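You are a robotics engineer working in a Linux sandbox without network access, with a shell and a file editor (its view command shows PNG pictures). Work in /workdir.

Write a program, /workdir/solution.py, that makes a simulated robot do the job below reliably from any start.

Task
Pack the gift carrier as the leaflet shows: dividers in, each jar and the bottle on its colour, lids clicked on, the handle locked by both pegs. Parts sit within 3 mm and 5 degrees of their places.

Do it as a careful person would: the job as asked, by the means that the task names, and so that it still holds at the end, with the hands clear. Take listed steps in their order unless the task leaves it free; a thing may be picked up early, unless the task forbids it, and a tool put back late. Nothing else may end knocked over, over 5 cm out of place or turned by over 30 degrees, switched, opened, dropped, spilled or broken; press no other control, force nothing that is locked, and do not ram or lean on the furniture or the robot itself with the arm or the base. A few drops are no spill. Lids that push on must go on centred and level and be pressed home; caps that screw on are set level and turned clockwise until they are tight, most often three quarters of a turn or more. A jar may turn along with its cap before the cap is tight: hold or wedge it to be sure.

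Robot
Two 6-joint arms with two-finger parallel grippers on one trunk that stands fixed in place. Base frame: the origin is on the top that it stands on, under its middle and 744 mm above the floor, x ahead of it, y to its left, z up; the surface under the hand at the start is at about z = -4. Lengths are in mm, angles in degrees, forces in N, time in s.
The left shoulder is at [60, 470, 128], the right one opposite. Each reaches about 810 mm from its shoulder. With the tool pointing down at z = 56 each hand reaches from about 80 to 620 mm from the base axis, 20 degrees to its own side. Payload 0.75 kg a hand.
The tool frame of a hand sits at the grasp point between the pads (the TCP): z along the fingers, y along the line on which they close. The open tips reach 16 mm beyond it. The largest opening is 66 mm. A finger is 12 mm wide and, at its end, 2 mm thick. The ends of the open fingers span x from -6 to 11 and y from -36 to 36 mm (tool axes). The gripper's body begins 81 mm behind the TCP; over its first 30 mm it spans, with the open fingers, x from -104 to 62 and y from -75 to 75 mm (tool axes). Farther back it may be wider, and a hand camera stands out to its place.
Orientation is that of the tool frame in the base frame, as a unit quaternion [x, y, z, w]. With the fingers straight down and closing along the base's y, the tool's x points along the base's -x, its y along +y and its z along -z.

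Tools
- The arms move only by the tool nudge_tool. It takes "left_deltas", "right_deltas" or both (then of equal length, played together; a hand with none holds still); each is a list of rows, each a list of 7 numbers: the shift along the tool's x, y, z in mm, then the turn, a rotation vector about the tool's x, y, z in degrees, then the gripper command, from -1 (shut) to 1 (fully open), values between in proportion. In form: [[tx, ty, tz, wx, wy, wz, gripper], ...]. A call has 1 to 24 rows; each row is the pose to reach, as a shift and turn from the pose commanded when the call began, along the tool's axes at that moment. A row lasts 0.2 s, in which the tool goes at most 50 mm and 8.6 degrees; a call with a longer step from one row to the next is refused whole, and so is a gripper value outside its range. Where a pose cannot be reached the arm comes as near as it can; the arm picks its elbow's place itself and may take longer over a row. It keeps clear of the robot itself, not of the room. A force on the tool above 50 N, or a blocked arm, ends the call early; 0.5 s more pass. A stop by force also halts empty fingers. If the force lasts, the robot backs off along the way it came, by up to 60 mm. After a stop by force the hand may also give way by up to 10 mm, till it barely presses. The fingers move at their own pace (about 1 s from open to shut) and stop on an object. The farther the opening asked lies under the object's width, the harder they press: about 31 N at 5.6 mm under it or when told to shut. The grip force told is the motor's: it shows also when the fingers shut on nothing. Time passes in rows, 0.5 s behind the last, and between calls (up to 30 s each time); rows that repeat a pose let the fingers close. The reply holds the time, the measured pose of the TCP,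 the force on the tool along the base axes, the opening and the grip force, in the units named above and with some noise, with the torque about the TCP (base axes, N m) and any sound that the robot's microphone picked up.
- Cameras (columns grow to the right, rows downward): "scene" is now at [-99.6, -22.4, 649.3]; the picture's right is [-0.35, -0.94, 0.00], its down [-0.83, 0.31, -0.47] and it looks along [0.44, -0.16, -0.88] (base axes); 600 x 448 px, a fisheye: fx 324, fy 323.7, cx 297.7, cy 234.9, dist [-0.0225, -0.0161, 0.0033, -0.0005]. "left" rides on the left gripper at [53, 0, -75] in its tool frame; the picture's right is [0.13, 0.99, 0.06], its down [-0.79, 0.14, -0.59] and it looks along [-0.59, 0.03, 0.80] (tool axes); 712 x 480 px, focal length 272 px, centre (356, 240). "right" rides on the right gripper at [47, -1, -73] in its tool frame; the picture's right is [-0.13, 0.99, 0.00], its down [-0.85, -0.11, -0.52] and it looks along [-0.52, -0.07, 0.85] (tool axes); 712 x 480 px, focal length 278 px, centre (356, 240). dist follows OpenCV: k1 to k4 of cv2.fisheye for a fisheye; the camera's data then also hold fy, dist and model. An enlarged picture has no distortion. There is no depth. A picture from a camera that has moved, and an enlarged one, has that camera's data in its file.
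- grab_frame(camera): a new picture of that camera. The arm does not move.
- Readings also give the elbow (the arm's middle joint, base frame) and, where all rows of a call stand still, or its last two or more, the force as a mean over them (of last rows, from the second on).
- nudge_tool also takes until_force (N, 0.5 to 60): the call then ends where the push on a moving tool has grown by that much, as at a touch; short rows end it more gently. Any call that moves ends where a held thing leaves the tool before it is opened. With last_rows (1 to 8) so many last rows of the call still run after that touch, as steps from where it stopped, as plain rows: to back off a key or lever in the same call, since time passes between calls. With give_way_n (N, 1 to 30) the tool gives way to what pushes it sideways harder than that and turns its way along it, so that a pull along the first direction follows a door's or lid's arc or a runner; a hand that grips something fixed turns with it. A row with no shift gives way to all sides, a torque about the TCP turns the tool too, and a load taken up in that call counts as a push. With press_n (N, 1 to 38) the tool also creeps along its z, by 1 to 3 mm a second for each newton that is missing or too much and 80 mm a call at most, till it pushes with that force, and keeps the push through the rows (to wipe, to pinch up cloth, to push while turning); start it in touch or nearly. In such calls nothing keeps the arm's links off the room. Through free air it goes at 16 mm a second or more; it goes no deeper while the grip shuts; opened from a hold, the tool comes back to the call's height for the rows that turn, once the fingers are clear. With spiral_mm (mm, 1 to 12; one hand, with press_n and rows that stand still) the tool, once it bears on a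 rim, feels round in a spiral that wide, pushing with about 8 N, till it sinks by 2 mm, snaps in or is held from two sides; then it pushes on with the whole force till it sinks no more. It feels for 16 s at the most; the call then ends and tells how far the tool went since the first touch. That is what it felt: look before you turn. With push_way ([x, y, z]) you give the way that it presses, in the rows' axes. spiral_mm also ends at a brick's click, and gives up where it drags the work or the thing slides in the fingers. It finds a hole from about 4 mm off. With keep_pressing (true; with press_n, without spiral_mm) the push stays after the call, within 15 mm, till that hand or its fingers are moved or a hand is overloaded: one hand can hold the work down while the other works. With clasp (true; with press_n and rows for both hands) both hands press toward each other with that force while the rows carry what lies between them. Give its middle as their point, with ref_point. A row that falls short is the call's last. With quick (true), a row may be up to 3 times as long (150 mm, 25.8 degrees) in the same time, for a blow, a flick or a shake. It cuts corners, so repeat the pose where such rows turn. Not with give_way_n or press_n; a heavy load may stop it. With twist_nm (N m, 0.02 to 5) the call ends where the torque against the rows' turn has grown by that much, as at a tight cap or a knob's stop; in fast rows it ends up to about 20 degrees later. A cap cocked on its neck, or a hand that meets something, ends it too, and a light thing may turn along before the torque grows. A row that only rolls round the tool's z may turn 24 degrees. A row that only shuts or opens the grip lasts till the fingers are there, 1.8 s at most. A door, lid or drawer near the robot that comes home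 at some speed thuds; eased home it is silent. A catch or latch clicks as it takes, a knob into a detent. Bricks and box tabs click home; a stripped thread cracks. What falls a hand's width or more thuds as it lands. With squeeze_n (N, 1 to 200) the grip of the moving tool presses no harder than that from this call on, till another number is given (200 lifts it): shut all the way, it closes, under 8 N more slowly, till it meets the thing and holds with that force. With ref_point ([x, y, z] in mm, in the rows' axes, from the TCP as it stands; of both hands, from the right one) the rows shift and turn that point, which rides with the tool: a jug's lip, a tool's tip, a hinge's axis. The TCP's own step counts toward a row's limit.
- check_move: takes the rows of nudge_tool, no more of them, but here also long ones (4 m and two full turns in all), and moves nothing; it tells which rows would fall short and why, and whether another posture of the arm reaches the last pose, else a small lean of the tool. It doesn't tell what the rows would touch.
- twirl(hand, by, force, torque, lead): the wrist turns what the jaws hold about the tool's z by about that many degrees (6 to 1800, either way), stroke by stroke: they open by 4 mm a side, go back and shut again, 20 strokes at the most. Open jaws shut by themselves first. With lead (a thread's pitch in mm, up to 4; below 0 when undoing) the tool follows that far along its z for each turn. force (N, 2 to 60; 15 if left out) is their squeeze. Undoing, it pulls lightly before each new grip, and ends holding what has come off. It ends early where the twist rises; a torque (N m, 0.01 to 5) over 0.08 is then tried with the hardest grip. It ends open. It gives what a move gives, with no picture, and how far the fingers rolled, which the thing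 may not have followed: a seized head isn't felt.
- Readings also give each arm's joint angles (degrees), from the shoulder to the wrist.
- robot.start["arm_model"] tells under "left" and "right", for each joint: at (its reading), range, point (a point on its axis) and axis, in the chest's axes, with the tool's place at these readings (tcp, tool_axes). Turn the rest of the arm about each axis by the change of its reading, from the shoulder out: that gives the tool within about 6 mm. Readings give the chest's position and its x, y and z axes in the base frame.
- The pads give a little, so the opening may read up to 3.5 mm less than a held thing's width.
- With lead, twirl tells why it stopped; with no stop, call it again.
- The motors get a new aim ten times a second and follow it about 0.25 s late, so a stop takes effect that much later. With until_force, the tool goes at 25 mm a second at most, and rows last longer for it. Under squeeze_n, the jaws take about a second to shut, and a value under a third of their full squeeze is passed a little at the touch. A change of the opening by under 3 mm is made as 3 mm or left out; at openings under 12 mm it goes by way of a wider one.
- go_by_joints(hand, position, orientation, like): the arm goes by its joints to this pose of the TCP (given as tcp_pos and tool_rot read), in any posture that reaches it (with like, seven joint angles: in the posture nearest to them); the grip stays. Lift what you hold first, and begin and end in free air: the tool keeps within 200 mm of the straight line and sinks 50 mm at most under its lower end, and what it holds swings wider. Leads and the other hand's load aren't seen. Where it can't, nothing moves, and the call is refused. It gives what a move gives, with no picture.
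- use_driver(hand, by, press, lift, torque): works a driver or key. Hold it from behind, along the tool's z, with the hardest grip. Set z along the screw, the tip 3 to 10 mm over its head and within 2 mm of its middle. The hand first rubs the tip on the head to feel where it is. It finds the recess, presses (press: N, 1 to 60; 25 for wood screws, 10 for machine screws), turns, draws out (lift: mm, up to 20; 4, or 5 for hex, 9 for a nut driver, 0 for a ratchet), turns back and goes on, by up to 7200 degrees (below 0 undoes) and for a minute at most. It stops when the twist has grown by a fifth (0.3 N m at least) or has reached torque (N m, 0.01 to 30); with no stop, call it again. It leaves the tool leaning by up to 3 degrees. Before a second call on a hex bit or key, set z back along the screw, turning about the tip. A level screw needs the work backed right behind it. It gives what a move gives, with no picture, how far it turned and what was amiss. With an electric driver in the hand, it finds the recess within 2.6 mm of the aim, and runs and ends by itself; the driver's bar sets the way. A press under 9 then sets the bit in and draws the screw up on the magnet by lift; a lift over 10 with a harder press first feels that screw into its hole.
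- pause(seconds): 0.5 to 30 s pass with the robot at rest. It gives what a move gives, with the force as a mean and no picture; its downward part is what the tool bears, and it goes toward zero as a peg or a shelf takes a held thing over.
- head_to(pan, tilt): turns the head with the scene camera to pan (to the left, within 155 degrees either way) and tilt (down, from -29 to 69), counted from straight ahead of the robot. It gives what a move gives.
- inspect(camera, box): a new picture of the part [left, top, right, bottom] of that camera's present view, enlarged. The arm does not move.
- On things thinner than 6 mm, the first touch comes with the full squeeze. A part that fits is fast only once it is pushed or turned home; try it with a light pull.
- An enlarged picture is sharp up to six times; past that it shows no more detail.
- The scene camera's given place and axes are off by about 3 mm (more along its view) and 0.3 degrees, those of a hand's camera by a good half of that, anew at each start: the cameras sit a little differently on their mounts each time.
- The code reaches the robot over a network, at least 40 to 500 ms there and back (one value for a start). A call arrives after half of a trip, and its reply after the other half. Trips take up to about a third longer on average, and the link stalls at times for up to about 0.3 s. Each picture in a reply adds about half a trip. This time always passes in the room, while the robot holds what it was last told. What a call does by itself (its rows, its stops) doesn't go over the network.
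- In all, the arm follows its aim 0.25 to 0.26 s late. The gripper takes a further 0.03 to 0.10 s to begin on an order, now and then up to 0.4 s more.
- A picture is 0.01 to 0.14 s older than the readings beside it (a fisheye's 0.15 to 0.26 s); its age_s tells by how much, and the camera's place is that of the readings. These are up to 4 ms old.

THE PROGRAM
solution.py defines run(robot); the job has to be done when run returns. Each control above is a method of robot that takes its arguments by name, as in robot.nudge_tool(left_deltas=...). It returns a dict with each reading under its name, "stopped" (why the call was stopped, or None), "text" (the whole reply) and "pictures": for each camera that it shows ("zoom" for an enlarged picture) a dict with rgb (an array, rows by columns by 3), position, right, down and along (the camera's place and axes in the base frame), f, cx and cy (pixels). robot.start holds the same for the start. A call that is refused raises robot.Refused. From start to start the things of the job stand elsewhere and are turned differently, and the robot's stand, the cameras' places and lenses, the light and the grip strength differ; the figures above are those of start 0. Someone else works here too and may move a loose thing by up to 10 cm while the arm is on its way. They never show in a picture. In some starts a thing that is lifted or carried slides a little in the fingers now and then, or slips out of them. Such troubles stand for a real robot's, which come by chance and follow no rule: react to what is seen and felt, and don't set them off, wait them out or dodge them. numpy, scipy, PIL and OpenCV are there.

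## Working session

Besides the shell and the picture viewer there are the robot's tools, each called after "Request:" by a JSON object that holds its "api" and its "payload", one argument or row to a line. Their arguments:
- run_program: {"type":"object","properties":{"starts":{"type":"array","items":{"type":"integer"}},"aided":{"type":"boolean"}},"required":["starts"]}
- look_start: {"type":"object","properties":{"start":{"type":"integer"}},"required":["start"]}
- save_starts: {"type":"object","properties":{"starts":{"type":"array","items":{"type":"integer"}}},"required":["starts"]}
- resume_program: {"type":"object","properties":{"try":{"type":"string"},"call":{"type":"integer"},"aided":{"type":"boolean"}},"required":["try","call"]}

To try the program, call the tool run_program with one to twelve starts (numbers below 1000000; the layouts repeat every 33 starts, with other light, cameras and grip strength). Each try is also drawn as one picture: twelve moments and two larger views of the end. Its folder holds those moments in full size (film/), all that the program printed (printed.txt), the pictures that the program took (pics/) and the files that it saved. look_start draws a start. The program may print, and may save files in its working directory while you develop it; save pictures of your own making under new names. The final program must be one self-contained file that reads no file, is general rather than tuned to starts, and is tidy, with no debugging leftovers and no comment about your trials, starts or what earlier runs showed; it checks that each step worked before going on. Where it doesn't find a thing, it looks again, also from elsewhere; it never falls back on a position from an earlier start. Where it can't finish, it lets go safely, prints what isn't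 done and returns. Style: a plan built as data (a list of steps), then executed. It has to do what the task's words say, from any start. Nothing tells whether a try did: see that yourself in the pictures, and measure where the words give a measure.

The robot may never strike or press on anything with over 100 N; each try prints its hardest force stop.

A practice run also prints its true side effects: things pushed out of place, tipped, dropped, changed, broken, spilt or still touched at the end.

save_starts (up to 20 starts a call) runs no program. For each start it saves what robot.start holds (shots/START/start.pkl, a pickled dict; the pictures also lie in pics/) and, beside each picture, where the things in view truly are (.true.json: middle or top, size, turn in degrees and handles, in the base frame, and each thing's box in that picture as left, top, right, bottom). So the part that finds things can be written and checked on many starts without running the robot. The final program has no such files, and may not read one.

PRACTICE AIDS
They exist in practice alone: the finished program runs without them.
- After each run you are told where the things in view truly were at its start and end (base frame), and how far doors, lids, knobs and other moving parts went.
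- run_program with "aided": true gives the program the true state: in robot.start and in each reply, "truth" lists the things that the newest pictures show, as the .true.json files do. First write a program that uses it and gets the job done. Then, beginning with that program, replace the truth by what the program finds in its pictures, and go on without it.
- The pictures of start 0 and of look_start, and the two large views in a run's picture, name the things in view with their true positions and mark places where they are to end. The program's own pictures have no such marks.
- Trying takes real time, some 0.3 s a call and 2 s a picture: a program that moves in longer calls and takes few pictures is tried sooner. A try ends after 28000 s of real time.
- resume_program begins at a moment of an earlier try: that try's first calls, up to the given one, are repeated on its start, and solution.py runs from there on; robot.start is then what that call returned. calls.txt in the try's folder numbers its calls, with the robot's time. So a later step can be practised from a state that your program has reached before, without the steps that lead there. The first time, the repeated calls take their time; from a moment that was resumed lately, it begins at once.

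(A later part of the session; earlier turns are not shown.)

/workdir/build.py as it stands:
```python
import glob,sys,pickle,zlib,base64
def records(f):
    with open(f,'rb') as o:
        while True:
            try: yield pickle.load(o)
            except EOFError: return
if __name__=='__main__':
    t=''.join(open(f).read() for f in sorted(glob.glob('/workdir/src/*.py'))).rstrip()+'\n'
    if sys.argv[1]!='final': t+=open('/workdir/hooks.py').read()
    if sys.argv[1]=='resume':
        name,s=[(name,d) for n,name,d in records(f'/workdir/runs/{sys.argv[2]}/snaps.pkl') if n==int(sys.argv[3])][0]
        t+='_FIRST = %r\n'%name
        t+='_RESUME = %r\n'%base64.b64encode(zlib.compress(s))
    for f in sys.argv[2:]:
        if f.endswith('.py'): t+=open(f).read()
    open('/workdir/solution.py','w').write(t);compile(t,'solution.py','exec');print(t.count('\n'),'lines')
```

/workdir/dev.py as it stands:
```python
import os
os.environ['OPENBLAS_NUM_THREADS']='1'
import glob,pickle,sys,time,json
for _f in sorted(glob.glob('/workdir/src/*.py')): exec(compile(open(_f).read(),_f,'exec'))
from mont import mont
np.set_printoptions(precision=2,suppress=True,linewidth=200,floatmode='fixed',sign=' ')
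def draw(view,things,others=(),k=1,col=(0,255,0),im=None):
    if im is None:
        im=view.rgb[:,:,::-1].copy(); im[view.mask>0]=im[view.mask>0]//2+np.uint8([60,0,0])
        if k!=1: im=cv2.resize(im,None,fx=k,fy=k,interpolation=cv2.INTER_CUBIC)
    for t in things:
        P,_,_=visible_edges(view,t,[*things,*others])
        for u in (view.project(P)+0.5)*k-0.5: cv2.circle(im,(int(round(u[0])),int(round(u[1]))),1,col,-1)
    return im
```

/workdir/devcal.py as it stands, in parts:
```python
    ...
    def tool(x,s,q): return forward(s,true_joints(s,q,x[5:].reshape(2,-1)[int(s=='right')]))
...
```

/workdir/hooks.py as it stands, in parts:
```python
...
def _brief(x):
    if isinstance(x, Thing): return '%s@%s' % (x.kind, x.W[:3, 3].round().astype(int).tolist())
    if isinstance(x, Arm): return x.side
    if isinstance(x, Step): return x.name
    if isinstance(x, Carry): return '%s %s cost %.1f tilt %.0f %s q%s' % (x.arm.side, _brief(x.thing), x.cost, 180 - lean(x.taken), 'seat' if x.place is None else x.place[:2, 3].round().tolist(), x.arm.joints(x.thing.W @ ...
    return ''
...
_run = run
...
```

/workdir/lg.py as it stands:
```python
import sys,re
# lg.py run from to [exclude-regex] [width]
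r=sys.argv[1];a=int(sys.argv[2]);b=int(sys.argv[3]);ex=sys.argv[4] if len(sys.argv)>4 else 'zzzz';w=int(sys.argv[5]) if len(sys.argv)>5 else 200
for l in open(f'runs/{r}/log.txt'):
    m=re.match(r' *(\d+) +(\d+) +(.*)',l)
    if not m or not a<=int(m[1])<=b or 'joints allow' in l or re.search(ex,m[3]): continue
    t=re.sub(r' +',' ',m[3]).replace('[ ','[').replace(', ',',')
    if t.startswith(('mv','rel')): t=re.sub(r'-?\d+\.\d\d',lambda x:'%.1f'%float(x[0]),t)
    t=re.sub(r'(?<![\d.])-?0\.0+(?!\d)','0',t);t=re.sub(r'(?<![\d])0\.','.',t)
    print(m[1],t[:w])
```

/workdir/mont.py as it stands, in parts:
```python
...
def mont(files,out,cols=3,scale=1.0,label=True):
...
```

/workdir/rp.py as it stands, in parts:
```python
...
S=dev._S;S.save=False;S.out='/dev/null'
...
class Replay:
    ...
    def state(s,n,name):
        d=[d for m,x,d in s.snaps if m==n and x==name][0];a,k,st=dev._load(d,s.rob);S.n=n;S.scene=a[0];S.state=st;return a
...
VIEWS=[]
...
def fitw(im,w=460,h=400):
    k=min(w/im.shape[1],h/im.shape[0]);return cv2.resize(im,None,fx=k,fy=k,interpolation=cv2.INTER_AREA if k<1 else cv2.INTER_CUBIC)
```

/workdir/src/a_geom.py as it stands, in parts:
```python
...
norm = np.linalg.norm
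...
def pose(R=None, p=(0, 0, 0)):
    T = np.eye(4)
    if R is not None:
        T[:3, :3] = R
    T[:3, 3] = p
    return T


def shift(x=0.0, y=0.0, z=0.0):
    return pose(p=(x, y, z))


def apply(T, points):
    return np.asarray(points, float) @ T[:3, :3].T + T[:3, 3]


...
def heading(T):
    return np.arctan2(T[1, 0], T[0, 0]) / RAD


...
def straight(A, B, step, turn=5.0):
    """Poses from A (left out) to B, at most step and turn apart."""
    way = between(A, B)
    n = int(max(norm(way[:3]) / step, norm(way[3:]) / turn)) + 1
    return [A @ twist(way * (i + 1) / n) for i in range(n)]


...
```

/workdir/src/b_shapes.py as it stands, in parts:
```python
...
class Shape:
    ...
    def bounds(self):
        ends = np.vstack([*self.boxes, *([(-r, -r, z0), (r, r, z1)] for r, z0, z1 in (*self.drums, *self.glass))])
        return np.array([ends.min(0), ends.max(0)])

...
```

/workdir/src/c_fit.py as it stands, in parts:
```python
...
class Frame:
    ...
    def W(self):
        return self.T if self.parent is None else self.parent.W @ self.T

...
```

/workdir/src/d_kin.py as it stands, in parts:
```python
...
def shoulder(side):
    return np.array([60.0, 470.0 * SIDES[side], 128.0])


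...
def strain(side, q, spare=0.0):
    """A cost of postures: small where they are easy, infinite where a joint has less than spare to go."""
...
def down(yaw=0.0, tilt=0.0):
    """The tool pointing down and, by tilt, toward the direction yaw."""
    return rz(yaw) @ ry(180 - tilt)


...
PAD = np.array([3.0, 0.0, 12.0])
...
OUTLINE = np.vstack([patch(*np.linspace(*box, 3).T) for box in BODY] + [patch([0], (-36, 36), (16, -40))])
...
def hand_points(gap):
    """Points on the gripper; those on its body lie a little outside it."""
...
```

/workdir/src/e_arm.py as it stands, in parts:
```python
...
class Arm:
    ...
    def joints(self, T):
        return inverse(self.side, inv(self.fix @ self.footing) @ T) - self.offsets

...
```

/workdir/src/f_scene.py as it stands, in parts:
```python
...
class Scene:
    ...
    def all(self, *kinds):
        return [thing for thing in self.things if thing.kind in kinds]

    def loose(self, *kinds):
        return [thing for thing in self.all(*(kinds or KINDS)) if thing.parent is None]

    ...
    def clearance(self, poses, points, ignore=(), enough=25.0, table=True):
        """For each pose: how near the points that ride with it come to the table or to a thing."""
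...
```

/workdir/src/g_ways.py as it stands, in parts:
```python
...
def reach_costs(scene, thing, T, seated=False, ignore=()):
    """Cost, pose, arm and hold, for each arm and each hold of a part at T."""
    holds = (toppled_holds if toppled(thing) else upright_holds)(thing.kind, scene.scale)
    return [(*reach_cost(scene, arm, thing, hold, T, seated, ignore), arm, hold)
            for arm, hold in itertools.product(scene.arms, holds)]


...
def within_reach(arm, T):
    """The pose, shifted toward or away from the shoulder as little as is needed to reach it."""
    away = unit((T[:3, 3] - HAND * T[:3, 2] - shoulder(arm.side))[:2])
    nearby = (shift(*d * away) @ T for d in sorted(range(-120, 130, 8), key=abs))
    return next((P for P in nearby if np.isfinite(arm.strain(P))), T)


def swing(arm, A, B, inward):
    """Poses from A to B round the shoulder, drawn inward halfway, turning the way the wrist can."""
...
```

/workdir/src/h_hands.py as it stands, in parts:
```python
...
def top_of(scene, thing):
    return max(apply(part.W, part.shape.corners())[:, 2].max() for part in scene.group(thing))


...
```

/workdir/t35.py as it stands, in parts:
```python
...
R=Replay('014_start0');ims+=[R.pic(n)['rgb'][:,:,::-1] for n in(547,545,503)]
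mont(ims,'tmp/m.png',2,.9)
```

Request:
{"api": "run_program", "payload": {
  "starts": [2,7,8,10,11,12,13,14,15,16,17,18],
  "aided": true
}}

```text
start 2: the program ran to its end; ended at 768 s after 557 calls; force stops 0; side effects: none; picture: runs/020_start2/film.png
truly, at the start (base frame, mm): gift carrier middle [204.0, -13.0, 20.0], turned -90.0 degrees; long divider middle [230.0, 261.0, 18.0], turned 80.0 degrees; short divider middle [188.0, 268.0, 18.0], turned 80.0 degrees; short divider middle [120.0, 284.0, 14.0], turned 81.0 degrees; star anise jar middle [327.0, -330.0, 29.0], turned -99.0 degrees; cinnamon jar middle [220.0, -179.0, 29.0], turned -167.0 degrees; clove jar middle [171.0, -360.0, 29.0], turned -109.0 degrees; cardamom jar middle [300.0, -260.0, 29.0], turned -100.0 degrees; coriander jar middle [238.0, -250.0, 29.0], turned 45.0 degrees; fish sauce bottle middle [297.0, -191.0, 46.0], turned -114.0 degrees; carrying handle middle [349.0, 116.0, 63.0], turned -95.0 degrees; locking peg middle [8.0, -148.0, 5.0], turned -156.0 degrees; locking peg middle [287.0, 309.0, 5.0], turned 84.0 degrees; jar lid middle [0.0, 343.0, 4.0], turned 117.0 degrees; jar lid middle [75.0, -238.0, 4.0], turned -100.0 degrees; jar lid middle [-74.0, -262.0, 4.0], turned -176.0 degrees
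truly, at the end (base frame, mm): gift carrier middle [204.0, -14.0, 20.0], turned -90.0 degrees; long divider middle [204.0, -14.0, 25.0], turned 89.0 degrees; short divider middle [204.0, -46.0, 25.0], turned 180.0 degrees; short divider middle [205.0, 17.0, 25.0], turned -1.0 degrees; star anise jar middle [171.0, 49.0, 40.0], turned -128.0 degrees; cinnamon jar middle [173.0, -13.0, 40.0], turned 119.0 degrees; clove jar middle [171.0, -77.0, 40.0], turned -165.0 degrees; cardamom jar middle [237.0, 50.0, 40.0], turned -107.0 degrees; coriander jar middle [235.0, -78.0, 40.0], turned 82.0 degrees; fish sauce bottle middle [235.0, -14.0, 57.0], turned -115.0 degrees; carrying handle middle [204.0, -13.0, 71.0], turned -91.0 degrees; locking peg middle [202.0, -139.0, 25.0], turned -90.0 degrees; locking peg middle [205.0, 112.0, 25.0], turned 90.0 degrees; jar lid middle [237.0, 50.0, 69.0], turned 26.0 degrees; jar lid middle [173.0, -13.0, 69.0], turned -71.0 degrees; jar lid middle [235.0, -78.0, 69.0], turned 109.0 degrees
jar 1: jar 1 is 2.0 mm and 0.0 degrees off its place
The carrier is packed and its handle is locked.
calls 557 cpu 61

start 7: the program ran to its end; ended at 1115 s after 749 calls; force stops 0; side effects: none; picture: runs/020_start7/film.png
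truly, at the start (base frame, mm): gift carrier middle [261.0, -2.0, 11.0], turned -93.0 degrees; long divider middle [233.0, 274.0, 10.0], turned 54.0 degrees; short divider middle [203.0, 296.0, 10.0], turned 54.0 degrees; short divider middle [173.0, 317.0, 10.0], turned 54.0 degrees; star anise jar middle [345.0, -402.0, 19.0], turned 146.0 degrees; cinnamon jar middle [314.0, -230.0, 19.0], turned -133.0 degrees; clove jar middle [279.0, -320.0, 19.0], turned -20.0 degrees; cardamom jar middle [469.0, -202.0, 19.0], turned -11.0 degrees; coriander jar middle [367.0, -202.0, 19.0], turned -170.0 degrees; fish sauce bottle middle [445.0, -329.0, 34.0], turned -74.0 degrees; carrying handle middle [397.0, 128.0, 49.0], turned -88.0 degrees; locking peg middle [154.0, -222.0, -2.0], turned -78.0 degrees; locking peg middle [453.0, -136.0, -2.0], turned -80.0 degrees; jar lid middle [258.0, 476.0, -2.0], turned -107.0 degrees; jar lid middle [224.0, -219.0, -2.0], turned 162.0 degrees; jar lid middle [114.0, -278.0, -2.0], turned -58.0 degrees
truly, at the end (base frame, mm): gift carrier middle [262.0, -4.0, 11.0], turned -93.0 degrees; long divider middle [262.0, -4.0, 15.0], turned 86.0 degrees; short divider middle [260.0, -31.0, 15.0], turned -3.0 degrees; short divider middle [264.0, 24.0, 15.0], turned -3.0 degrees; star anise jar middle [238.0, 55.0, 28.0], turned 173.0 degrees; cinnamon jar middle [234.0, -3.0, 28.0], turned -113.0 degrees; clove jar middle [230.0, -58.0, 28.0], turned 22.0 degrees; cardamom jar middle [292.0, 51.0, 28.0], turned 1.0 degrees; coriander jar middle [286.0, -61.0, 28.0], turned -165.0 degrees; fish sauce bottle middle [290.0, -6.0, 43.0], turned -25.0 degrees; carrying handle middle [262.0, -4.0, 56.0], turned -93.0 degrees;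 locking peg middle [269.0, 106.0, 16.0], turned 87.0 degrees; locking peg middle [255.0, -113.0, 16.0], turned -93.0 degrees; jar lid middle [238.0, 55.0, 54.0], turned -155.0 degrees; jar lid middle [230.0, -58.0, 54.0], turned 144.0 degrees; jar lid middle [292.0, 51.0, 54.0], turned 164.0 degrees
short divider 1: the short divider does not go home
lid 1: jar 1 is 2.4 mm and 0.0 degrees off its place
lid 3: jar 3 is 2.3 mm and 0.0 degrees off its place
lid 5: jar 5 is 2.5 mm and 0.0 degrees off its place
The carrier is packed and its handle is locked.
calls 749 cpu 65

start 8: the program ran to its end; ended at 924 s after 607 calls; force stops 0; side effects: none; picture: runs/020_start8/film.png
truly, at the start (base frame, mm): gift carrier middle [326.0, 40.0, 20.0], turned -96.0 degrees; long divider middle [365.0, 280.0, 19.0], turned 83.0 degrees; short divider middle [325.0, 285.0, 19.0], turned 83.0 degrees; short divider middle [284.0, 290.0, 19.0], turned 83.0 degrees; star anise jar middle [402.0, -291.0, 30.0], turned -113.0 degrees; cinnamon jar middle [265.0, -323.0, 30.0], turned -89.0 degrees; cardamom jar middle [378.0, -205.0, 30.0], turned -88.0 degrees; clove jar middle [325.0, -141.0, 30.0], turned -160.0 degrees; coriander jar middle [488.0, -257.0, 30.0], turned -90.0 degrees; fish sauce bottle middle [306.0, -237.0, 46.0], turned 7.0 degrees; carrying handle middle [432.0, 155.0, 62.0], turned -83.0 degrees; locking peg middle [135.0, -82.0, 6.0], turned 154.0 degrees; locking peg middle [433.0, -74.0, 6.0], turned -156.0 degrees; jar lid middle [258.0, 384.0, 6.0], turned -100.0 degrees; jar lid middle [241.0, -155.0, 6.0], turned -75.0 degrees; jar lid middle [104.0, -171.0, 6.0], turned -135.0 degrees
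truly, at the end (base frame, mm): gift carrier middle [326.0, 40.0, 20.0], turned -96.0 degrees; long divider middle [326.0, 40.0, 25.0], turned 84.0 degrees; short divider middle [329.0, 70.0, 25.0], turned 174.0 degrees; short divider middle [324.0, 10.0, 25.0], turned 174.0 degrees; star anise jar middle [301.0, 103.0, 40.0], turned -84.0 degrees; cinnamon jar middle [296.0, 42.0, 40.0], turned -141.0 degrees; cardamom jar middle [288.0, -19.0, 40.0], turned -86.0 degrees; clove jar middle [364.0, 99.0, 40.0], turned -124.0 degrees; coriander jar middle [350.0, -25.0, 40.0], turned -81.0 degrees; fish sauce bottle middle [356.0, 37.0, 56.0], turned 2.0 degrees; carrying handle middle [326.0, 41.0, 71.0], turned -96.0 degrees; locking peg middle [313.0, -81.0, 26.0], turned -96.0 degrees; locking peg middle [339.0, 160.0, 26.0], turned 84.0 degrees; jar lid middle [296.0, 42.0, 68.0], turned -136.0 degrees; jar lid middle [288.0, -19.0, 68.0], turned -81.0 degrees; jar lid middle [350.0, -25.0, 68.0], turned 174.0 degrees
long divider: the left arm was stopped: stopped in row 6 (left hand): the held thing left the tool; the commanded pose is now the measured one
The carrier is packed and its handle is locked.
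calls 607 cpu 59

start 10: the program ran to its end; ended at 673 s after 520 calls; force stops 0; side effects: none; picture: runs/020_start10/film.png
truly, at the start (base frame, mm): gift carrier middle [271.0, 23.0, 12.0], turned -94.0 degrees; long divider middle [330.0, 243.0, 11.0], turned 114.0 degrees; short divider middle [294.0, 227.0, 11.0], turned 114.0 degrees; short divider middle [258.0, 211.0, 11.0], turned 114.0 degrees; star anise jar middle [333.0, -141.0, 21.0], turned -103.0 degrees; cinnamon jar middle [331.0, -214.0, 21.0], turned 177.0 degrees; clove jar middle [310.0, -327.0, 21.0], turned 112.0 degrees; cardamom jar middle [229.0, -329.0, 21.0], turned 30.0 degrees; coriander jar middle [406.0, -355.0, 21.0], turned -35.0 degrees; fish sauce bottle middle [458.0, -255.0, 36.0], turned -63.0 degrees; carrying handle middle [417.0, 158.0, 52.0], turned -95.0 degrees; locking peg middle [241.0, 404.0, -2.0], turned 159.0 degrees; locking peg middle [151.0, -248.0, -2.0], turned -121.0 degrees; jar lid middle [115.0, -108.0, -2.0], turned -64.0 degrees; jar lid middle [204.0, 457.0, -2.0], turned -49.0 degrees; jar lid middle [188.0, -466.0, -2.0], turned -120.0 degrees
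truly, at the end (base frame, mm): gift carrier middle [271.0, 23.0, 12.0], turned -94.0 degrees; long divider middle [271.0, 23.0, 17.0], turned 86.0 degrees; short divider middle [269.0, -6.0, 17.0], turned 176.0 degrees; short divider middle [274.0, 52.0, 17.0], turned -4.0 degrees; star anise jar middle [247.0, 85.0, 30.0], turned -92.0 degrees; cinnamon jar middle [241.0, 26.0, 30.0], turned -179.0 degrees; clove jar middle [239.0, -33.0, 30.0], turned 123.0 degrees; cardamom jar middle [303.0, 79.0, 30.0], turned -168.0 degrees; coriander jar middle [297.0, -37.0, 30.0], turned -8.0 degrees; fish sauce bottle middle [300.0, 22.0, 46.0], turned -72.0 degrees; carrying handle middle [417.0, 158.0, 52.0], turned -95.0 degrees; locking peg middle [241.0, 404.0, -2.0], turned 159.0 degrees; locking peg middle [151.0, -248.0, -2.0], turned -121.0 degrees; jar lid middle [241.0, 26.0, 58.0], turned -98.0 degrees; jar lid middle [297.0, -37.0, 58.0], turned 154.0 degrees; jar lid middle [188.0, -466.0, -2.0], turned -120.0 degrees
lid 4: jar 4 is 2.2 mm and 0.0 degrees off its place
lid 5: no hand can take the lid to its place
lid 5: no hand can take the lid to its place
lid 5: no hand can take the lid to its place
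lid 5: no hand can take the lid to its place
lid 5: no hand can take the lid to its place
lid 5: no hand can take the lid to its place
lid 5: no hand can take the lid to its place
lid 5: no hand can take the lid to its place
Not done: lid 5, check of the cells, handle, peg 1, peg 2, last check
calls 520 cpu 52

start 11: the program ran to its end; ended at 938 s after 615 calls; force stops 0; side effects: none; picture: runs/020_start11/film.png
truly, at the start (base frame, mm): gift carrier middle [286.0, 71.0, 11.0], turned -104.0 degrees; long divider middle [374.0, 271.0, 10.0], turned 73.0 degrees; short divider middle [338.0, 282.0, 10.0], turned 73.0 degrees; short divider middle [302.0, 293.0, 10.0], turned 73.0 degrees; star anise jar middle [361.0, -352.0, 19.0], turned -158.0 degrees; cinnamon jar middle [390.0, -231.0, 19.0], turned 120.0 degrees; clove jar middle [320.0, -217.0, 19.0], turned -68.0 degrees; cardamom jar middle [206.0, -345.0, 19.0], turned 170.0 degrees; coriander jar middle [326.0, -118.0, 19.0], turned 110.0 degrees; fish sauce bottle middle [410.0, -147.0, 34.0], turned 71.0 degrees; carrying handle middle [440.0, 203.0, 49.0], turned -104.0 degrees; locking peg middle [200.0, 297.0, -2.0], turned -30.0 degrees; locking peg middle [361.0, 387.0, -2.0], turned -135.0 degrees; jar lid middle [178.0, -102.0, -3.0], turned -76.0 degrees; jar lid middle [145.0, -176.0, -3.0], turned -169.0 degrees; jar lid middle [65.0, -214.0, -3.0], turned -62.0 degrees
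truly, at the end (base frame, mm): gift carrier middle [286.0, 71.0, 11.0], turned -104.0 degrees; long divider middle [286.0, 71.0, 16.0], turned 76.0 degrees; short divider middle [279.0, 43.0, 16.0], turned -14.0 degrees; short divider middle [293.0, 98.0, 16.0], turned -14.0 degrees; star anise jar middle [271.0, 132.0, 29.0], turned -112.0 degrees; cinnamon jar middle [258.0, 79.0, 29.0], turned 158.0 degrees; clove jar middle [245.0, 24.0, 29.0], turned -60.0 degrees; cardamom jar middle [325.0, 118.0, 29.0], turned 66.0 degrees; coriander jar middle [298.0, 9.0, 29.0], turned 73.0 degrees; fish sauce bottle middle [313.0, 65.0, 44.0], turned 132.0 degrees; carrying handle middle [286.0, 71.0, 57.0], turned -104.0 degrees; locking peg middle [313.0, 179.0, 16.0], turned 76.0 degrees; locking peg middle [260.0, -37.0, 16.0], turned -104.0 degrees; jar lid middle [245.0, 24.0, 55.0], turned -105.0 degrees; jar lid middle [298.0, 9.0, 55.0], turned 147.0 degrees; jar lid middle [325.0, 118.0, 55.0], turned -121.0 degrees
lid 4: jar 4 is 2.8 mm and 0.0 degrees off its place
The carrier is packed and its handle is locked.
calls 615 cpu 74

start 12: the program ran to its end; ended at 915 s after 742 calls; force stops 0; side effects: none; picture: runs/020_start12/film.png
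truly, at the start (base frame, mm): gift carrier middle [304.0, -9.0, 23.0], turned -89.0 degrees; long divider middle [182.0, 182.0, 22.0], turned 69.0 degrees; short divider middle [141.0, 198.0, 22.0], turned 69.0 degrees; short divider middle [101.0, 213.0, 22.0], turned 69.0 degrees; star anise jar middle [472.0, -194.0, 33.0], turned -92.0 degrees; cinnamon jar middle [406.0, -410.0, 33.0], turned -29.0 degrees; cardamom jar middle [320.0, -379.0, 33.0], turned 103.0 degrees; clove jar middle [324.0, -186.0, 33.0], turned -5.0 degrees; coriander jar middle [401.0, -191.0, 33.0], turned -89.0 degrees; fish sauce bottle middle [308.0, -308.0, 50.0], turned -46.0 degrees; carrying handle middle [481.0, 159.0, 67.0], turned -101.0 degrees; locking peg middle [323.0, 200.0, 8.0], turned -137.0 degrees; locking peg middle [147.0, -325.0, 8.0], turned 169.0 degrees; jar lid middle [136.0, -188.0, 8.0], turned 37.0 degrees; jar lid middle [190.0, -266.0, 8.0], turned -78.0 degrees; jar lid middle [206.0, 438.0, 8.0], turned -176.0 degrees
truly, at the end (base frame, mm): gift carrier middle [305.0, -8.0, 23.0], turned -89.0 degrees; long divider middle [305.0, -8.0, 29.0], turned 91.0 degrees; short divider middle [305.0, -41.0, 29.0], turned 1.0 degrees; short divider middle [303.0, 24.0, 29.0], turned 1.0 degrees; star anise jar middle [272.0, 55.0, 44.0], turned -60.0 degrees; cinnamon jar middle [273.0, -9.0, 44.0], turned 17.0 degrees; cardamom jar middle [274.0, -74.0, 44.0], turned 88.0 degrees; clove jar middle [336.0, 57.0, 44.0], turned -11.0 degrees; coriander jar middle [338.0, -72.0, 44.0], turned -73.0 degrees; fish sauce bottle middle [337.0, -7.0, 61.0], turned -37.0 degrees; carrying handle middle [305.0, -8.0, 76.0], turned -89.0 degrees; locking peg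 middle [307.0, -136.0, 29.0], turned -89.0 degrees; locking peg middle [147.0, -325.0, 8.0], turned 169.0 degrees; jar lid middle [274.0, -74.0, 74.0], turned 23.0 degrees; jar lid middle [272.0, 55.0, 74.0], turned 164.0 degrees; jar lid middle [338.0, -72.0, 74.0], turned -85.0 degrees
short divider 2: short divider 2 is 4.7 mm and 1.3 degrees off its place
lid 1: jar 1 is 3.2 mm and 0.0 degrees off its place
lid 2: jar 2 is 2.3 mm and 0.0 degrees off its place
peg 2: no hand can take the peg to its place
peg 2: no hand can take the peg to its place
peg 2: no hand can take the peg to its place
peg 2: no hand can take the peg to its place
peg 2: no hand can take the peg to its place
peg 2: no hand can take the peg to its place
peg 2: no hand can take the peg to its place
peg 2: no hand can take the peg to its place
Not done: peg 2, last check
calls 742 cpu 60

start 13: the program ran to its end; ended at 8 s after 10 calls; force stops 0; side effects: none; picture: runs/020_start13/film.png
truly, at the start (base frame, mm): gift carrier middle [264.0, 17.0, 19.0], turned 96.0 degrees; long divider middle [342.0, 277.0, 18.0], turned 75.0 degrees; short divider middle [304.0, 287.0, 18.0], turned 75.0 degrees; short divider middle [265.0, 297.0, 18.0], turned 75.0 degrees; star anise jar middle [378.0, -193.0, 27.0], turned -102.0 degrees; cinnamon jar middle [275.0, -354.0, 27.0], turned -42.0 degrees; cardamom jar middle [291.0, -155.0, 27.0], turned 140.0 degrees; clove jar middle [484.0, -167.0, 27.0], turned 39.0 degrees; coriander jar middle [461.0, -262.0, 27.0], turned -146.0 degrees; fish sauce bottle middle [355.0, -408.0, 43.0], turned -146.0 degrees; carrying handle middle [384.0, 208.0, 59.0], turned -101.0 degrees; locking peg middle [284.0, 416.0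, 5.0], turned 148.0 degrees; locking peg middle [163.0, 389.0, 5.0], turned -3.0 degrees; jar lid middle [94.0, -36.0, 4.0], turned 42.0 degrees; jar lid middle [209.0, -211.0, 4.0], turned -64.0 degrees; jar lid middle [199.0, -287.0, 4.0], turned -37.0 degrees
truly, at the end (base frame, mm): gift carrier middle [264.0, 17.0, 19.0], turned 96.0 degrees; long divider middle [342.0, 277.0, 18.0], turned 75.0 degrees; short divider middle [304.0, 287.0, 18.0], turned 75.0 degrees; short divider middle [265.0, 297.0, 18.0], turned 75.0 degrees; star anise jar middle [378.0, -193.0, 27.0], turned -102.0 degrees; cinnamon jar middle [275.0, -354.0, 27.0], turned -42.0 degrees; cardamom jar middle [291.0, -155.0, 27.0], turned 140.0 degrees; clove jar middle [484.0, -167.0, 27.0], turned 39.0 degrees; coriander jar middle [461.0, -262.0, 27.0], turned -146.0 degrees; fish sauce bottle middle [355.0, -408.0, 43.0], turned -146.0 degrees; carrying handle middle [384.0, 208.0, 59.0], turned -101.0 degrees; locking peg middle [284.0, 416.0, 5.0], turned 148.0 degrees; locking peg middle [163.0, 389.0, 5.0], turned -3.0 degrees; jar lid middle [94.0, -36.0, 4.0], turned 42.0 degrees; jar lid middle [209.0, -211.0, 4.0], turned -64.0 degrees; jar lid middle [199.0, -287.0, 4.0], turned -37.0 degrees
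      ~~~~~~~~~~~~~~~^^^^^^^^^^^^^^^^^^^
  File "solution.py", line 1087, in candidates
    thing.hue, chroma = self.tint(chart.views, thing, shape.paint)
                        ~~~~~~~~~^^^^^^^^^^^^^^^^^^^^^^^^^^^^^^^^^
  File "solution.py", line 1045, in tint
    r, g, b = colour - self.white
              ~~~~~~~^~~~~~~~~~~~
TypeError: unsupported operand type(s) for -: 'float' and 'NoneType'

calls 10 cpu 14

start 14: the program ran to its end; ended at 868 s after 583 calls; force stops 0; side effects: none; picture: runs/020_start14/film.png
truly, at the start (base frame, mm): gift carrier middle [268.0, 5.0, 15.0], turned -97.0 degrees; long divider middle [306.0, 219.0, 14.0], turned 84.0 degrees; short divider middle [268.0, 223.0, 14.0], turned 84.0 degrees; short divider middle [231.0, 227.0, 14.0], turned 84.0 degrees; star anise jar middle [367.0, -247.0, 24.0], turned -120.0 degrees; cinnamon jar middle [281.0, -334.0, 24.0], turned -132.0 degrees; clove jar middle [382.0, -147.0, 24.0], turned -30.0 degrees; cardamom jar middle [280.0, -224.0, 24.0], turned -155.0 degrees; coriander jar middle [225.0, -174.0, 24.0], turned -85.0 degrees; fish sauce bottle middle [168.0, -378.0, 39.0], turned 145.0 degrees; carrying handle middle [396.0, 133.0, 54.0], turned -107.0 degrees; locking peg middle [100.0, 295.0, 2.0], turned 138.0 degrees; locking peg middle [322.0, 360.0, 2.0], turned 112.0 degrees; jar lid middle [101.0, -107.0, 2.0], turned -110.0 degrees; jar lid middle [189.0, -285.0, 2.0], turned -89.0 degrees; jar lid middle [88.0, -286.0, 2.0], turned 5.0 degrees
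truly, at the end (base frame, mm): gift carrier middle [268.0, 4.0, 15.0], turned -97.0 degrees; long divider middle [268.0, 4.0, 20.0], turned 83.0 degrees; short divider middle [265.0, -24.0, 20.0], turned 173.0 degrees; short divider middle [271.0, 33.0, 20.0], turned -7.0 degrees; star anise jar middle [247.0, 62.0, 33.0], turned -120.0 degrees; cinnamon jar middle [240.0, 6.0, 33.0], turned -131.0 degrees; clove jar middle [234.0, -47.0, 33.0], turned -31.0 degrees; cardamom jar middle [304.0, 57.0, 33.0], turned -170.0 degrees; coriander jar middle [291.0, -54.0, 33.0], turned -130.0 degrees; fish sauce bottle middle [296.0, 1.0, 48.0], turned -94.0 degrees; carrying handle middle [268.0, 4.0, 61.0], turned -97.0 degrees; locking peg middle [281.0, 115.0, 20.0], turned 83.0 degrees; locking peg middle [255.0, -106.0, 20.0], turned -97.0 degrees; jar lid middle [240.0, 6.0, 59.0], turned -161.0 degrees; jar lid middle [291.0, -54.0, 59.0], turned 174.0 degrees; jar lid middle [304.0, 57.0, 59.0], turned 88.0 degrees
The carrier is packed and its handle is locked.
calls 583 cpu 66

start 15: the program ran to its end; ended at 915 s after 640 calls; force stops 0; side effects: none; picture: runs/020_start15/film.png
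truly, at the start (base frame, mm): gift carrier middle [282.0, 18.0, 19.0], turned -97.0 degrees; long divider middle [369.0, 253.0, 18.0], turned 93.0 degrees; short divider middle [329.0, 251.0, 18.0], turned 93.0 degrees; short divider middle [289.0, 250.0, 18.0], turned 93.0 degrees; star anise jar middle [384.0, -254.0, 28.0], turned -102.0 degrees; cinnamon jar middle [384.0, -89.0, 28.0], turned -125.0 degrees; clove jar middle [250.0, -443.0, 28.0], turned -88.0 degrees; cardamom jar middle [522.0, -352.0, 28.0], turned -89.0 degrees; coriander jar middle [496.0, -295.0, 28.0], turned 149.0 degrees; fish sauce bottle middle [352.0, -171.0, 44.0], turned 85.0 degrees; carrying handle middle [458.0, 212.0, 60.0], turned -98.0 degrees; locking peg middle [106.0, 251.0, 5.0], turned -178.0 degrees; locking peg middle [319.0, 365.0, 5.0], turned 134.0 degrees; jar lid middle [115.0, -95.0, 5.0], turned -105.0 degrees; jar lid middle [129.0, -216.0, 5.0], turned -115.0 degrees; jar lid middle [211.0, -288.0, 5.0], turned -164.0 degrees
truly, at the end (base frame, mm): gift carrier middle [282.0, 18.0, 19.0], turned -97.0 degrees; long divider middle [282.0, 18.0, 24.0], turned 83.0 degrees; short divider middle [278.0, -11.0, 24.0], turned 174.0 degrees; short divider middle [286.0, 47.0, 24.0], turned 173.0 degrees; star anise jar middle [259.0, 81.0, 38.0], turned -101.0 degrees; cinnamon jar middle [251.0, 21.0, 38.0], turned -79.0 degrees; clove jar middle [244.0, -39.0, 38.0], turned -65.0 degrees; cardamom jar middle [317.0, 74.0, 38.0], turned -20.0 degrees; coriander jar middle [304.0, -45.0, 38.0], turned -135.0 degrees; fish sauce bottle middle [311.0, 14.0, 54.0], turned 71.0 degrees; carrying handle middle [282.0, 19.0, 68.0], turned -97.0 degrees; locking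 peg middle [295.0, 135.0, 25.0], turned 83.0 degrees; locking peg middle [268.0, -100.0, 25.0], turned -97.0 degrees; jar lid middle [244.0, -39.0, 66.0], turned -126.0 degrees; jar lid middle [317.0, 74.0, 66.0], turned 98.0 degrees; jar lid middle [304.0, -45.0, 66.0], turned -156.0 degrees
short divider 1: short divider 1 is 3.1 mm and 1.9 degrees off its place
lid 2: the lid is not where it was seen
lid 4: jar 4 is 2.0 mm and 0.0 degrees off its place
The carrier is packed and its handle is locked.
calls 640 cpu 70

start 16: the program ran to its end; ended at 157 s after 113 calls; force stops 0; side effects: none; picture: runs/020_start16/film.png
truly, at the start (base frame, mm): gift carrier middle [285.0, 85.0, 14.0], turned -93.0 degrees; long divider middle [350.0, 310.0, 13.0], turned 97.0 degrees; short divider middle [310.0, 305.0, 13.0], turned 97.0 degrees; short divider middle [270.0, 300.0, 13.0], turned 97.0 degrees; star anise jar middle [199.0, -348.0, 23.0], turned -114.0 degrees; cinnamon jar middle [315.0, -103.0, 23.0], turned -126.0 degrees; cardamom jar middle [337.0, -337.0, 23.0], turned -149.0 degrees; clove jar middle [264.0, -212.0, 23.0], turned 115.0 degrees; coriander jar middle [364.0, -222.0, 23.0], turned 13.0 degrees; fish sauce bottle middle [432.0, -124.0, 39.0], turned -156.0 degrees; carrying handle middle [416.0, 249.0, 55.0], turned -91.0 degrees; locking peg middle [406.0, 95.0, 0.0], turned 58.0 degrees; locking peg middle [381.0, 461.0, 0.0], turned -165.0 degrees; jar lid middle [118.0, 3.0, 0.0], turned -25.0 degrees; jar lid middle [101.0, -130.0, 0.0], turned -43.0 degrees; jar lid middle [65.0, -231.0, 0.0], turned -101.0 degrees
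truly, at the end (base frame, mm): gift carrier middle [285.0, 85.0, 14.0], turned -93.0 degrees; long divider middle [350.0, 310.0, 13.0], turned 97.0 degrees; short divider middle [310.0, 305.0, 13.0], turned 97.0 degrees; short divider middle [270.0, 300.0, 13.0], turned 97.0 degrees; star anise jar middle [199.0, -348.0, 23.0], turned -114.0 degrees; cinnamon jar middle [315.0, -103.0, 23.0], turned -126.0 degrees; cardamom jar middle [337.0, -337.0, 23.0], turned -149.0 degrees; clove jar middle [264.0, -212.0, 23.0], turned 115.0 degrees; coriander jar middle [364.0, -222.0, 23.0], turned 13.0 degrees; fish sauce bottle middle [432.0, -124.0, 39.0], turned -156.0 degrees; carrying handle middle [416.0, 249.0, 55.0], turned -91.0 degrees; locking peg middle [406.0, 95.0, 0.0], turned 58.0 degrees; locking peg middle [381.0, 461.0, 0.0], turned -165.0 degrees; jar lid middle [118.0, 3.0, 0.0], turned -25.0 degrees; jar lid middle [101.0, -130.0, 0.0], turned -43.0 degrees; jar lid middle [65.0, -231.0, 0.0], turned -101.0 degrees
long divider: the left hand finds no clear way
long divider: the left hand finds no clear way
long divider: the left hand finds no clear way
long divider: the left hand finds no clear way
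long divider: the left hand finds no clear way
long divider: the left hand finds no clear way
long divider: the left hand finds no clear way
long divider: the left hand finds no clear way
Not done: long divider, short divider 1, short divider 2, jar 1, jar 2, jar 3, jar 4, jar 5, bottle, lid 1, lid 2, lid 3, lid 4, lid 5, check of the cells, handle, peg 1, peg 2, last check
calls 113 cpu 54

start 17: the program ran to its end; ended at 943 s after 697 calls; force stops 0; side effects: none; picture: runs/020_start17/film.png
truly, at the start (base frame, mm): gift carrier middle [256.0, -20.0, 14.0], turned -87.0 degrees; long divider middle [222.0, 212.0, 13.0], turned 72.0 degrees; short divider middle [182.0, 225.0, 13.0], turned 72.0 degrees; short divider middle [141.0, 238.0, 13.0], turned 72.0 degrees; star anise jar middle [451.0, -394.0, 23.0], turned -56.0 degrees; cinnamon jar middle [255.0, -360.0, 23.0], turned -102.0 degrees; clove jar middle [281.0, -263.0, 23.0], turned -80.0 degrees; cardamom jar middle [313.0, -173.0, 23.0], turned 54.0 degrees; coriander jar middle [413.0, -146.0, 23.0], turned -46.0 degrees; fish sauce bottle middle [432.0, -257.0, 41.0], turned 165.0 degrees; carrying handle middle [400.0, 191.0, 58.0], turned -109.0 degrees; locking peg middle [120.0, 351.0, -1.0], turned -67.0 degrees; locking peg middle [297.0, 369.0, -1.0], turned 116.0 degrees; jar lid middle [108.0, -2.0, -1.0], turned 96.0 degrees; jar lid middle [208.0, -245.0, -1.0], turned 81.0 degrees; jar lid middle [78.0, -335.0, -1.0], turned -39.0 degrees
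truly, at the end (base frame, mm): gift carrier middle [257.0, -21.0, 14.0], turned -87.0 degrees; long divider middle [257.0, -21.0, 19.0], turned 94.0 degrees; short divider middle [254.0, 12.0, 19.0], turned -177.0 degrees; short divider middle [259.0, -52.0, 19.0], turned 4.0 degrees; star anise jar middle [222.0, 42.0, 34.0], turned -27.0 degrees; cinnamon jar middle [224.0, -22.0, 34.0], turned -76.0 degrees; clove jar middle [229.0, -86.0, 34.0], turned -61.0 degrees; cardamom jar middle [285.0, 45.0, 34.0], turned 5.0 degrees; coriander jar middle [292.0, -83.0, 34.0], turned -41.0 degrees; fish sauce bottle middle [289.0, -20.0, 51.0], turned -177.0 degrees; carrying handle middle [256.0, -20.0, 66.0], turned -87.0 degrees; locking peg middle [250.0, 105.0, 20.0], turned 93.0 degrees; locking peg middle [264.0, -146.0, 20.0], turned -87.0 degrees; jar lid middle [222.0, 42.0, 64.0], turned 69.0 degrees; jar lid middle [229.0, -86.0, 64.0], turned 85.0 degrees; jar lid middle [285.0, 45.0, 64.0], turned 70.0 degrees
jar 1: the jar is not where it was seen
lid 2: jar 2 is 2.5 mm and 0.0 degrees off its place
lid 4: jar 4 is 2.0 mm and 0.0 degrees off its place
check of the cells: jar 5 is 2.3 mm and 0.0 degrees off its place
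The carrier is packed and its handle is locked.
calls 697 cpu 72

start 18: the program ran to its end; ended at 1058 s after 752 calls; force stops 0; side effects: none; picture: runs/020_start18/film.png
truly, at the start (base frame, mm): gift carrier middle [263.0, -65.0, 20.0], turned -97.0 degrees; long divider middle [322.0, 154.0, 19.0], turned 104.0 degrees; short divider middle [283.0, 144.0, 19.0], turned 104.0 degrees; short divider middle [244.0, 135.0, 19.0], turned 104.0 degrees; star anise jar middle [291.0, -220.0, 29.0], turned -77.0 degrees; cinnamon jar middle [281.0, -306.0, 29.0], turned -126.0 degrees; clove jar middle [418.0, -252.0, 29.0], turned 97.0 degrees; cardamom jar middle [391.0, -439.0, 29.0], turned -32.0 degrees; coriander jar middle [375.0, -349.0, 29.0], turned -69.0 degrees; fish sauce bottle middle [329.0, -458.0, 45.0], turned 116.0 degrees; carrying handle middle [439.0, 105.0, 61.0], turned -106.0 degrees; locking peg middle [283.0, 279.0, 6.0], turned 77.0 degrees; locking peg middle [108.0, -120.0, 6.0], turned -79.0 degrees; jar lid middle [394.0, 318.0, 6.0], turned 118.0 degrees; jar lid middle [98.0, -238.0, 6.0], turned 169.0 degrees; jar lid middle [183.0, -399.0, 6.0], turned -58.0 degrees
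truly, at the end (base frame, mm): gift carrier middle [262.0, -66.0, 20.0], turned -97.0 degrees; long divider middle [262.0, -66.0, 25.0], turned 83.0 degrees; short divider middle [266.0, -36.0, 25.0], turned -7.0 degrees; short divider middle [258.0, -96.0, 25.0], turned -7.0 degrees; star anise jar middle [240.0, -2.0, 39.0], turned -138.0 degrees; cinnamon jar middle [231.0, -61.0, 39.0], turned -98.0 degrees; clove jar middle [224.0, -122.0, 39.0], turned 114.0 degrees; cardamom jar middle [300.0, -9.0, 39.0], turned 4.0 degrees; coriander jar middle [285.0, -129.0, 39.0], turned -47.0 degrees; fish sauce bottle middle [292.0, -69.0, 55.0], turned 147.0 degrees; carrying handle middle [262.0, -66.0, 70.0], turned -97.0 degrees; locking peg middle [277.0, 53.0, 26.0], turned 83.0 degrees; locking peg middle [248.0, -184.0, 26.0], turned -97.0 degrees; jar lid middle [231.0, -61.0, 67.0], turned 96.0 degrees; jar lid middle [240.0, -2.0, 67.0], turned -169.0 degrees; jar lid middle [300.0, -9.0, 67.0], turned 79.0 degrees
short divider 2: the short divider does not go in
short divider 2: the left arm was stopped: stopped in row 19 (left hand): the held thing left the tool; the commanded pose is now the measured one
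lid 4: jar 4 is 2.2 mm and 0.0 degrees off its place
lid 5: jar 5 is 3.6 mm and 0.0 degrees off its place
The carrier is packed and its handle is locked.
calls 752 cpu 65
```

```bash
cd /workdir && cat > t39.py <<'E'
from rp import *
R=Replay(sys.argv[1]);S.n=0
try: dev._run(R.rob)
except Exception as e: print(repr(e))
sc=S.scene
print([dev._brief(t) for t in sc.things],[ (heading(t.T),t.shape.bounds()) for t in sc.all('leaflet')])
mont([fitw(draw(v,sc.things[1:]),600,420) for v in VIEWS[-3:]],'tmp/m.png',3,1)
E
python3 t39.py 020_start13; python3 lg.py 020_start16 40 70 'fit|mv' 500
```

```text
TypeError("unsupported operand type(s) for -: 'float' and 'NoneType'")
['stand@[0, 0, 0]', 'carrier@[260, 16, 0]', 'leaflet@[531, -46, 0]'] [(np.float64(1.2695080091475446), array([[   1.07, -224.00,    0.00],
       [ 320.00,  224.00,  277.33]]))]
43 calib 14 k 1.0004 [286.59 88.75 -8.54] (array([.04,.17,.32,1.11,.02,1.06]),array([2.56,-.83,3.16,.01,0,-.01]),array([.78,1.14,-.50])) (array([-1.39,.02,.09,5.08,-.53,3.60]),array([.05,-.14,2.72,.03,.08,.09]),array([.74,-1.95,.87])) res [.85 .56 .38 .10 .16 .08]
43 calib 14 k 1.0004 [286.41 89.30 -8.74] (array([.07,.17,.32,1.11,.02,1.05]),array([2.55,-.85,3.18,.01,0,-.01]),array([.42,1.60,-.68])) (array([-1.36,.03,.09,5.08,-.54,3.60]),array([.06,-.17,2.75,.03,.08,.09]),array([.81,-1.55,.80])) res [.63 .42 .31 .09 .13 .07]
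49 >make_plan
49 hues [128,40,10,56,-87]
49 >perform long divider
49 >take left long divider@[350,315,-7] cost 20.2 tilt 48 [60.0,120.0] q[2,9,138,-69,53,137]
49 SETBACK the left hand finds no clear way
49 >recover
50 fingers 73.0 66.0
58 scene carrier@[286,89,-9] leaflet@[498,-47,-9] handle@[417,254,-10] longdivider@[350,315,-7] shortdivider@[310,310,-7] shortdivider@[271,305,-7] bottle@[435,-118,-9] jar@[367,-218,-9]h54 jar@[318,-98,-9]h38 jar@[203,-345,-9]h11 jar@[268,-208,-9]h-76 jar@[341,-333,-9]h112 lid@[119,6,-9] lid@[104,-127,-9] lid@[139,297,-9] lid@[417,-14,-9] lid@[68,-229,-9] peg@[380,465,-9] peg@[407,100,-9] rack@[309,310,-9]
58 >search_table
58 >perform long divider
58 >take left long divider@[350,315,-7] cost 20.2 tilt 48 [60.0,120.0] q[2,9,138,-69,53,137]
58 SETBACK the left hand finds no clear way
58 >recover
59 fingers 73.0 66.0
67 scene carrier@[286,89,-9] leaflet@[498,-47,-9] handle@[417,254,-10] longdivider@[350,315,-7] shortdivider@[310,310,-7] shortdivider@[271,305,-7] bottle@[435,-118,-9] jar@[367,-218,-9]h54 jar@[318,-98,-9]h38 jar@[203,-345,-9]h11 jar@[268,-208,-9]h-76 jar@[341,-333,-9]h112 lid@[119,6,-9] lid@[104,-127,-9] lid@[139,297,-9] lid@[417,-14,-9] lid@[68,-229,-9] peg@[380,465,-9] peg@[407,100,-9] rack@[309,310,-9]
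67 >search_table
67 >perform long divider
67 >take left long divider@[350,315,-7] cost 20.2 tilt 48 [60.0,120.0] q[2,9,138,-69,53,137]
67 SETBACK the left hand finds no clear way
67 >recover
68 fingers 73.0 66.0
```

View /workdir/tmp/m.png

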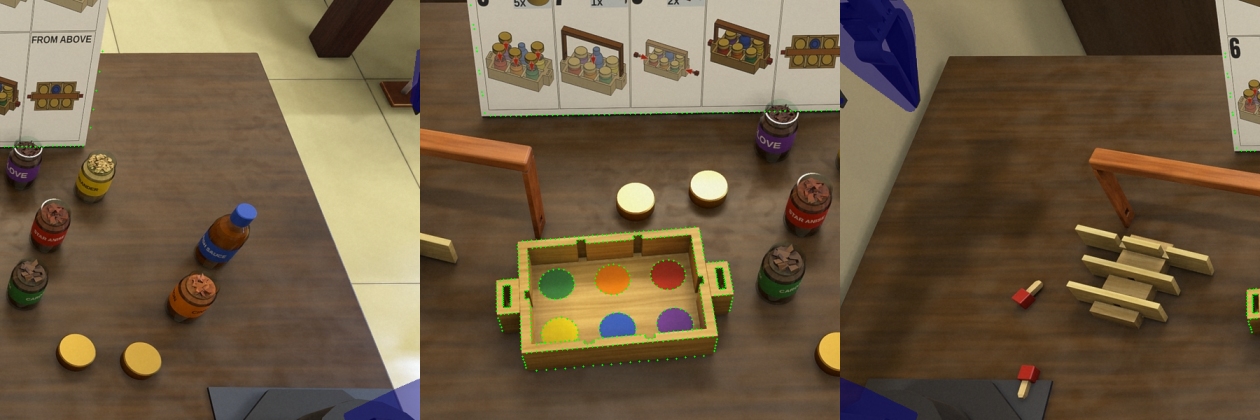

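```bash
cd /workdir && cat > t40.py <<'E'
from rp import *
R=Replay('020_start16');sc,c=R.state(49,'take');arm=c.arm;th=c.thing
arm.opening=20;rise=top_of(sc,th)+32-(th.W@c.taken)[2,3];B=shift(z=rise)@th.W@c.taken
A, points, ignore = arm.tool.T, arm.points(), [arm.tool]
hang = -min((points @ T[2, :3]).min() for T in (A, B));print(hang,B[:3,3],arm.joints(B),arm.joints(A))
for height in np.arange(sc.level+hang+115,340,45):
  for inward in(0,-70):
    C, D = (within_reach(arm, shift(z=height - T[2, 3]) @ T) if T[2, 3] < height else T for T in (A, B))
    up, across, drop = straight(A, C, 14), swing(arm, C, D, inward), straight(D, B, 14)
    across[1:-1] = [within_reach(arm, T) for T in across[1:-1]]
    print(round(height),inward,D[:3,3],np.isinf(arm.strain(np.array(across))).sum(),sc.clearance(across,points,ignore,16).min().round(1),sc.clearance(drop,points,ignore,9).round())
R=Replay('020_start10');n=[s[0] for s in R.snaps if s[1]=='perform'][-1];sc,step,plan,done=R.state(n,'perform');th=sc.loose('lid')[0];print(th.W[:3,3])
arm=sc.arms[1]
for tilt in(-24,-36,-48,-60):
    T=pose(down(0,tilt),th.W[:3,3]+(0,0,10))@shift(*-PAD);at=apply(T,OUTLINE)-shoulder('right');at[:,2]=np.maximum(at[:,2]+40,0)
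    print(tilt,norm(at,axis=1).min(),arm.joints(T),arm.joints(shift(z=75)@T),sc.clearance([T],hand_points(56),[th]))
R=Replay('020_start12');n=[s[0] for s in R.snaps if s[1]=='perform'][-1];sc,step,plan,done=R.state(n,'perform');th=sc.loose('peg')[0];print(th.W[:3,3],heading(th.W))
for cost,g,a,h in reach_costs(sc,th,th.W):
    T=th.W@g;at=apply(T,OUTLINE)-shoulder('right');at[:,2]=np.maximum(at[:,2]+40,0)
    if a.side=='right':print(round(cost,1),a.joints(T).round(),norm(at,axis=1).min().round(),sc.clearance([T],hand_points(30),[th]))
print([round(c[0]) if np.isfinite(c[0]) else None for c in reach_costs(sc,th,sc.carrier.W@step.seat,True)])
E
python3 t40.py
```

```text
17.024474784452085 [ 347.94  334.10   58.97] [  1.99   3.59 136.49 -64.13  56.11 128.91] [ -6.59 -15.59  96.84   0.09  98.98  -6.23]
123 0 [ 347.94  334.10  123.28] 0 15.2 [ 9.00  8.00  7.00 -0.00 -1.00]
123 -70 [ 347.94  334.10  123.28] 0 8.1 [ 9.00  8.00  7.00 -0.00 -1.00]
168 0 [ 347.94  334.10  168.28] 0 16.0 [ 9.00  9.00  9.00  9.00  9.00  7.00 -0.00 -1.00]
168 -70 [ 347.94  334.10  168.28] 0 16.0 [ 9.00  9.00  9.00  9.00  9.00  7.00 -0.00 -1.00]
213 0 [ 347.94  334.10  213.28] 0 16.0 [ 9.00  9.00  9.00  9.00  9.00  9.00  9.00  9.00  8.00  7.00 -0.00 -1.00]
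213 -70 [ 347.94  334.10  213.28] 0 16.0 [ 9.00  9.00  9.00  9.00  9.00  9.00  9.00  9.00  8.00  7.00 -0.00 -1.00]
258 0 [ 347.94  334.10  258.28] 0 16.0 [ 9.00  9.00  9.00  9.00  9.00  9.00  9.00  9.00  9.00  9.00  9.00  9.00  7.00 -0.00 -1.00]
258 -70 [ 347.94  334.10  258.28] 0 16.0 [ 9.00  9.00  9.00  9.00  9.00  9.00  9.00  9.00  9.00  9.00  9.00  9.00  7.00 -0.00 -1.00]
303 0 [ 347.94  334.10  303.28] 0 16.0 [ 9.00  9.00  9.00  9.00  9.00  9.00  9.00  9.00  9.00  9.00  9.00  9.00  9.00  9.00  9.00  7.00 -0.00 -1.00]
303 -70 [ 347.94  334.10  303.28] 0 16.0 [ 9.00  9.00  9.00  9.00  9.00  9.00  9.00  9.00  9.00  9.00  9.00  9.00  9.00  9.00  9.00  7.00 -0.00 -1.00]
[ 189.62 -465.05   -9.59]
-24 104.32836256939117 [  0.96  -4.35 147.16   0.61  61.66  -0.70] [  1.01 -17.39 140.65   0.59  81.20  -0.53] [ 3.98]
-36 125.23111166961883 [  0.78   5.95 140.54   0.71  69.97  -0.93] [  0.82  -7.05 135.88   0.70  87.64  -0.75] [ 3.41]
-48 132.35233174758065 [  0.66  15.85 134.32   0.77  78.29  -1.07] [  0.70   2.78 131.60   0.79  94.09  -0.90] [-13.21]
-60 131.38150399824158 [  0.57  25.37 128.61   0.81  86.49  -1.16] [  0.61  12.13 127.91   0.85 100.43  -1.00] [-45.28]
[ 143.81 -326.17   -1.98] -11.423394081122916
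inf [ 61.00 -21.00 156.00   3.00  44.00  74.00] 83.0 [ 2.88]
inf [  63.00  -22.00  156.00    3.00   44.00 -104.00] 84.0 [ 2.88]
inf [ 77.00 -22.00 158.00 -14.00  44.00 102.00] 83.0 [ 2.88]
inf [  49.00  -17.00  154.00   17.00   49.00 -127.00] 90.0 [ 2.88]
inf [ 47.00 -16.00 153.00  17.00  49.00  51.00] 88.0 [ 2.88]
inf [ 79.00 -22.00 158.00 -14.00  44.00 -75.00] 83.0 [ 2.88]
inf [ 92.00 -18.00 158.00 -27.00  49.00 128.00] 83.0 [ 2.88]
inf [  38.00  -10.00  150.00   25.00   56.00 -143.00] 98.0 [ 2.88]
inf [ 37.00  -9.00 150.00  25.00  56.00  36.00] 96.0 [ 2.88]
inf [ 94.00 -17.00 158.00 -27.00  49.00 -50.00] 83.0 [ 2.88]
inf [105.00 -10.00 157.00 -35.00  56.00 146.00] 83.0 [ 2.88]
inf [  31.00   -1.00  147.00   30.00   64.00 -154.00] 109.0 [ 2.88]
inf [  30.00    0.00  146.00   29.00   63.00   25.00] 106.0 [ 2.88]
inf [106.00  -8.00 156.00 -35.00  56.00 -32.00] 83.0 [ 2.88]
inf [113.00   1.00 154.00 -39.00  63.00 160.00] 83.0 [ 2.88]
inf [  25.00    9.00  142.00   32.00   71.00 -161.00] 120.0 [ 2.88]
inf [  25.00   10.00  142.00   32.00   71.00   19.00] 118.0 [-13.44]
inf [114.00   3.00 154.00 -38.00  63.00 -19.00] 83.0 [-13.43]
[None, None, None, None, None, None, 4, None, None, None, 6, None, None, 6, None, None, None, None, None, None, None, None, None, None, None, None, None, None, None, None, None, None, None, None, None, None]
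```

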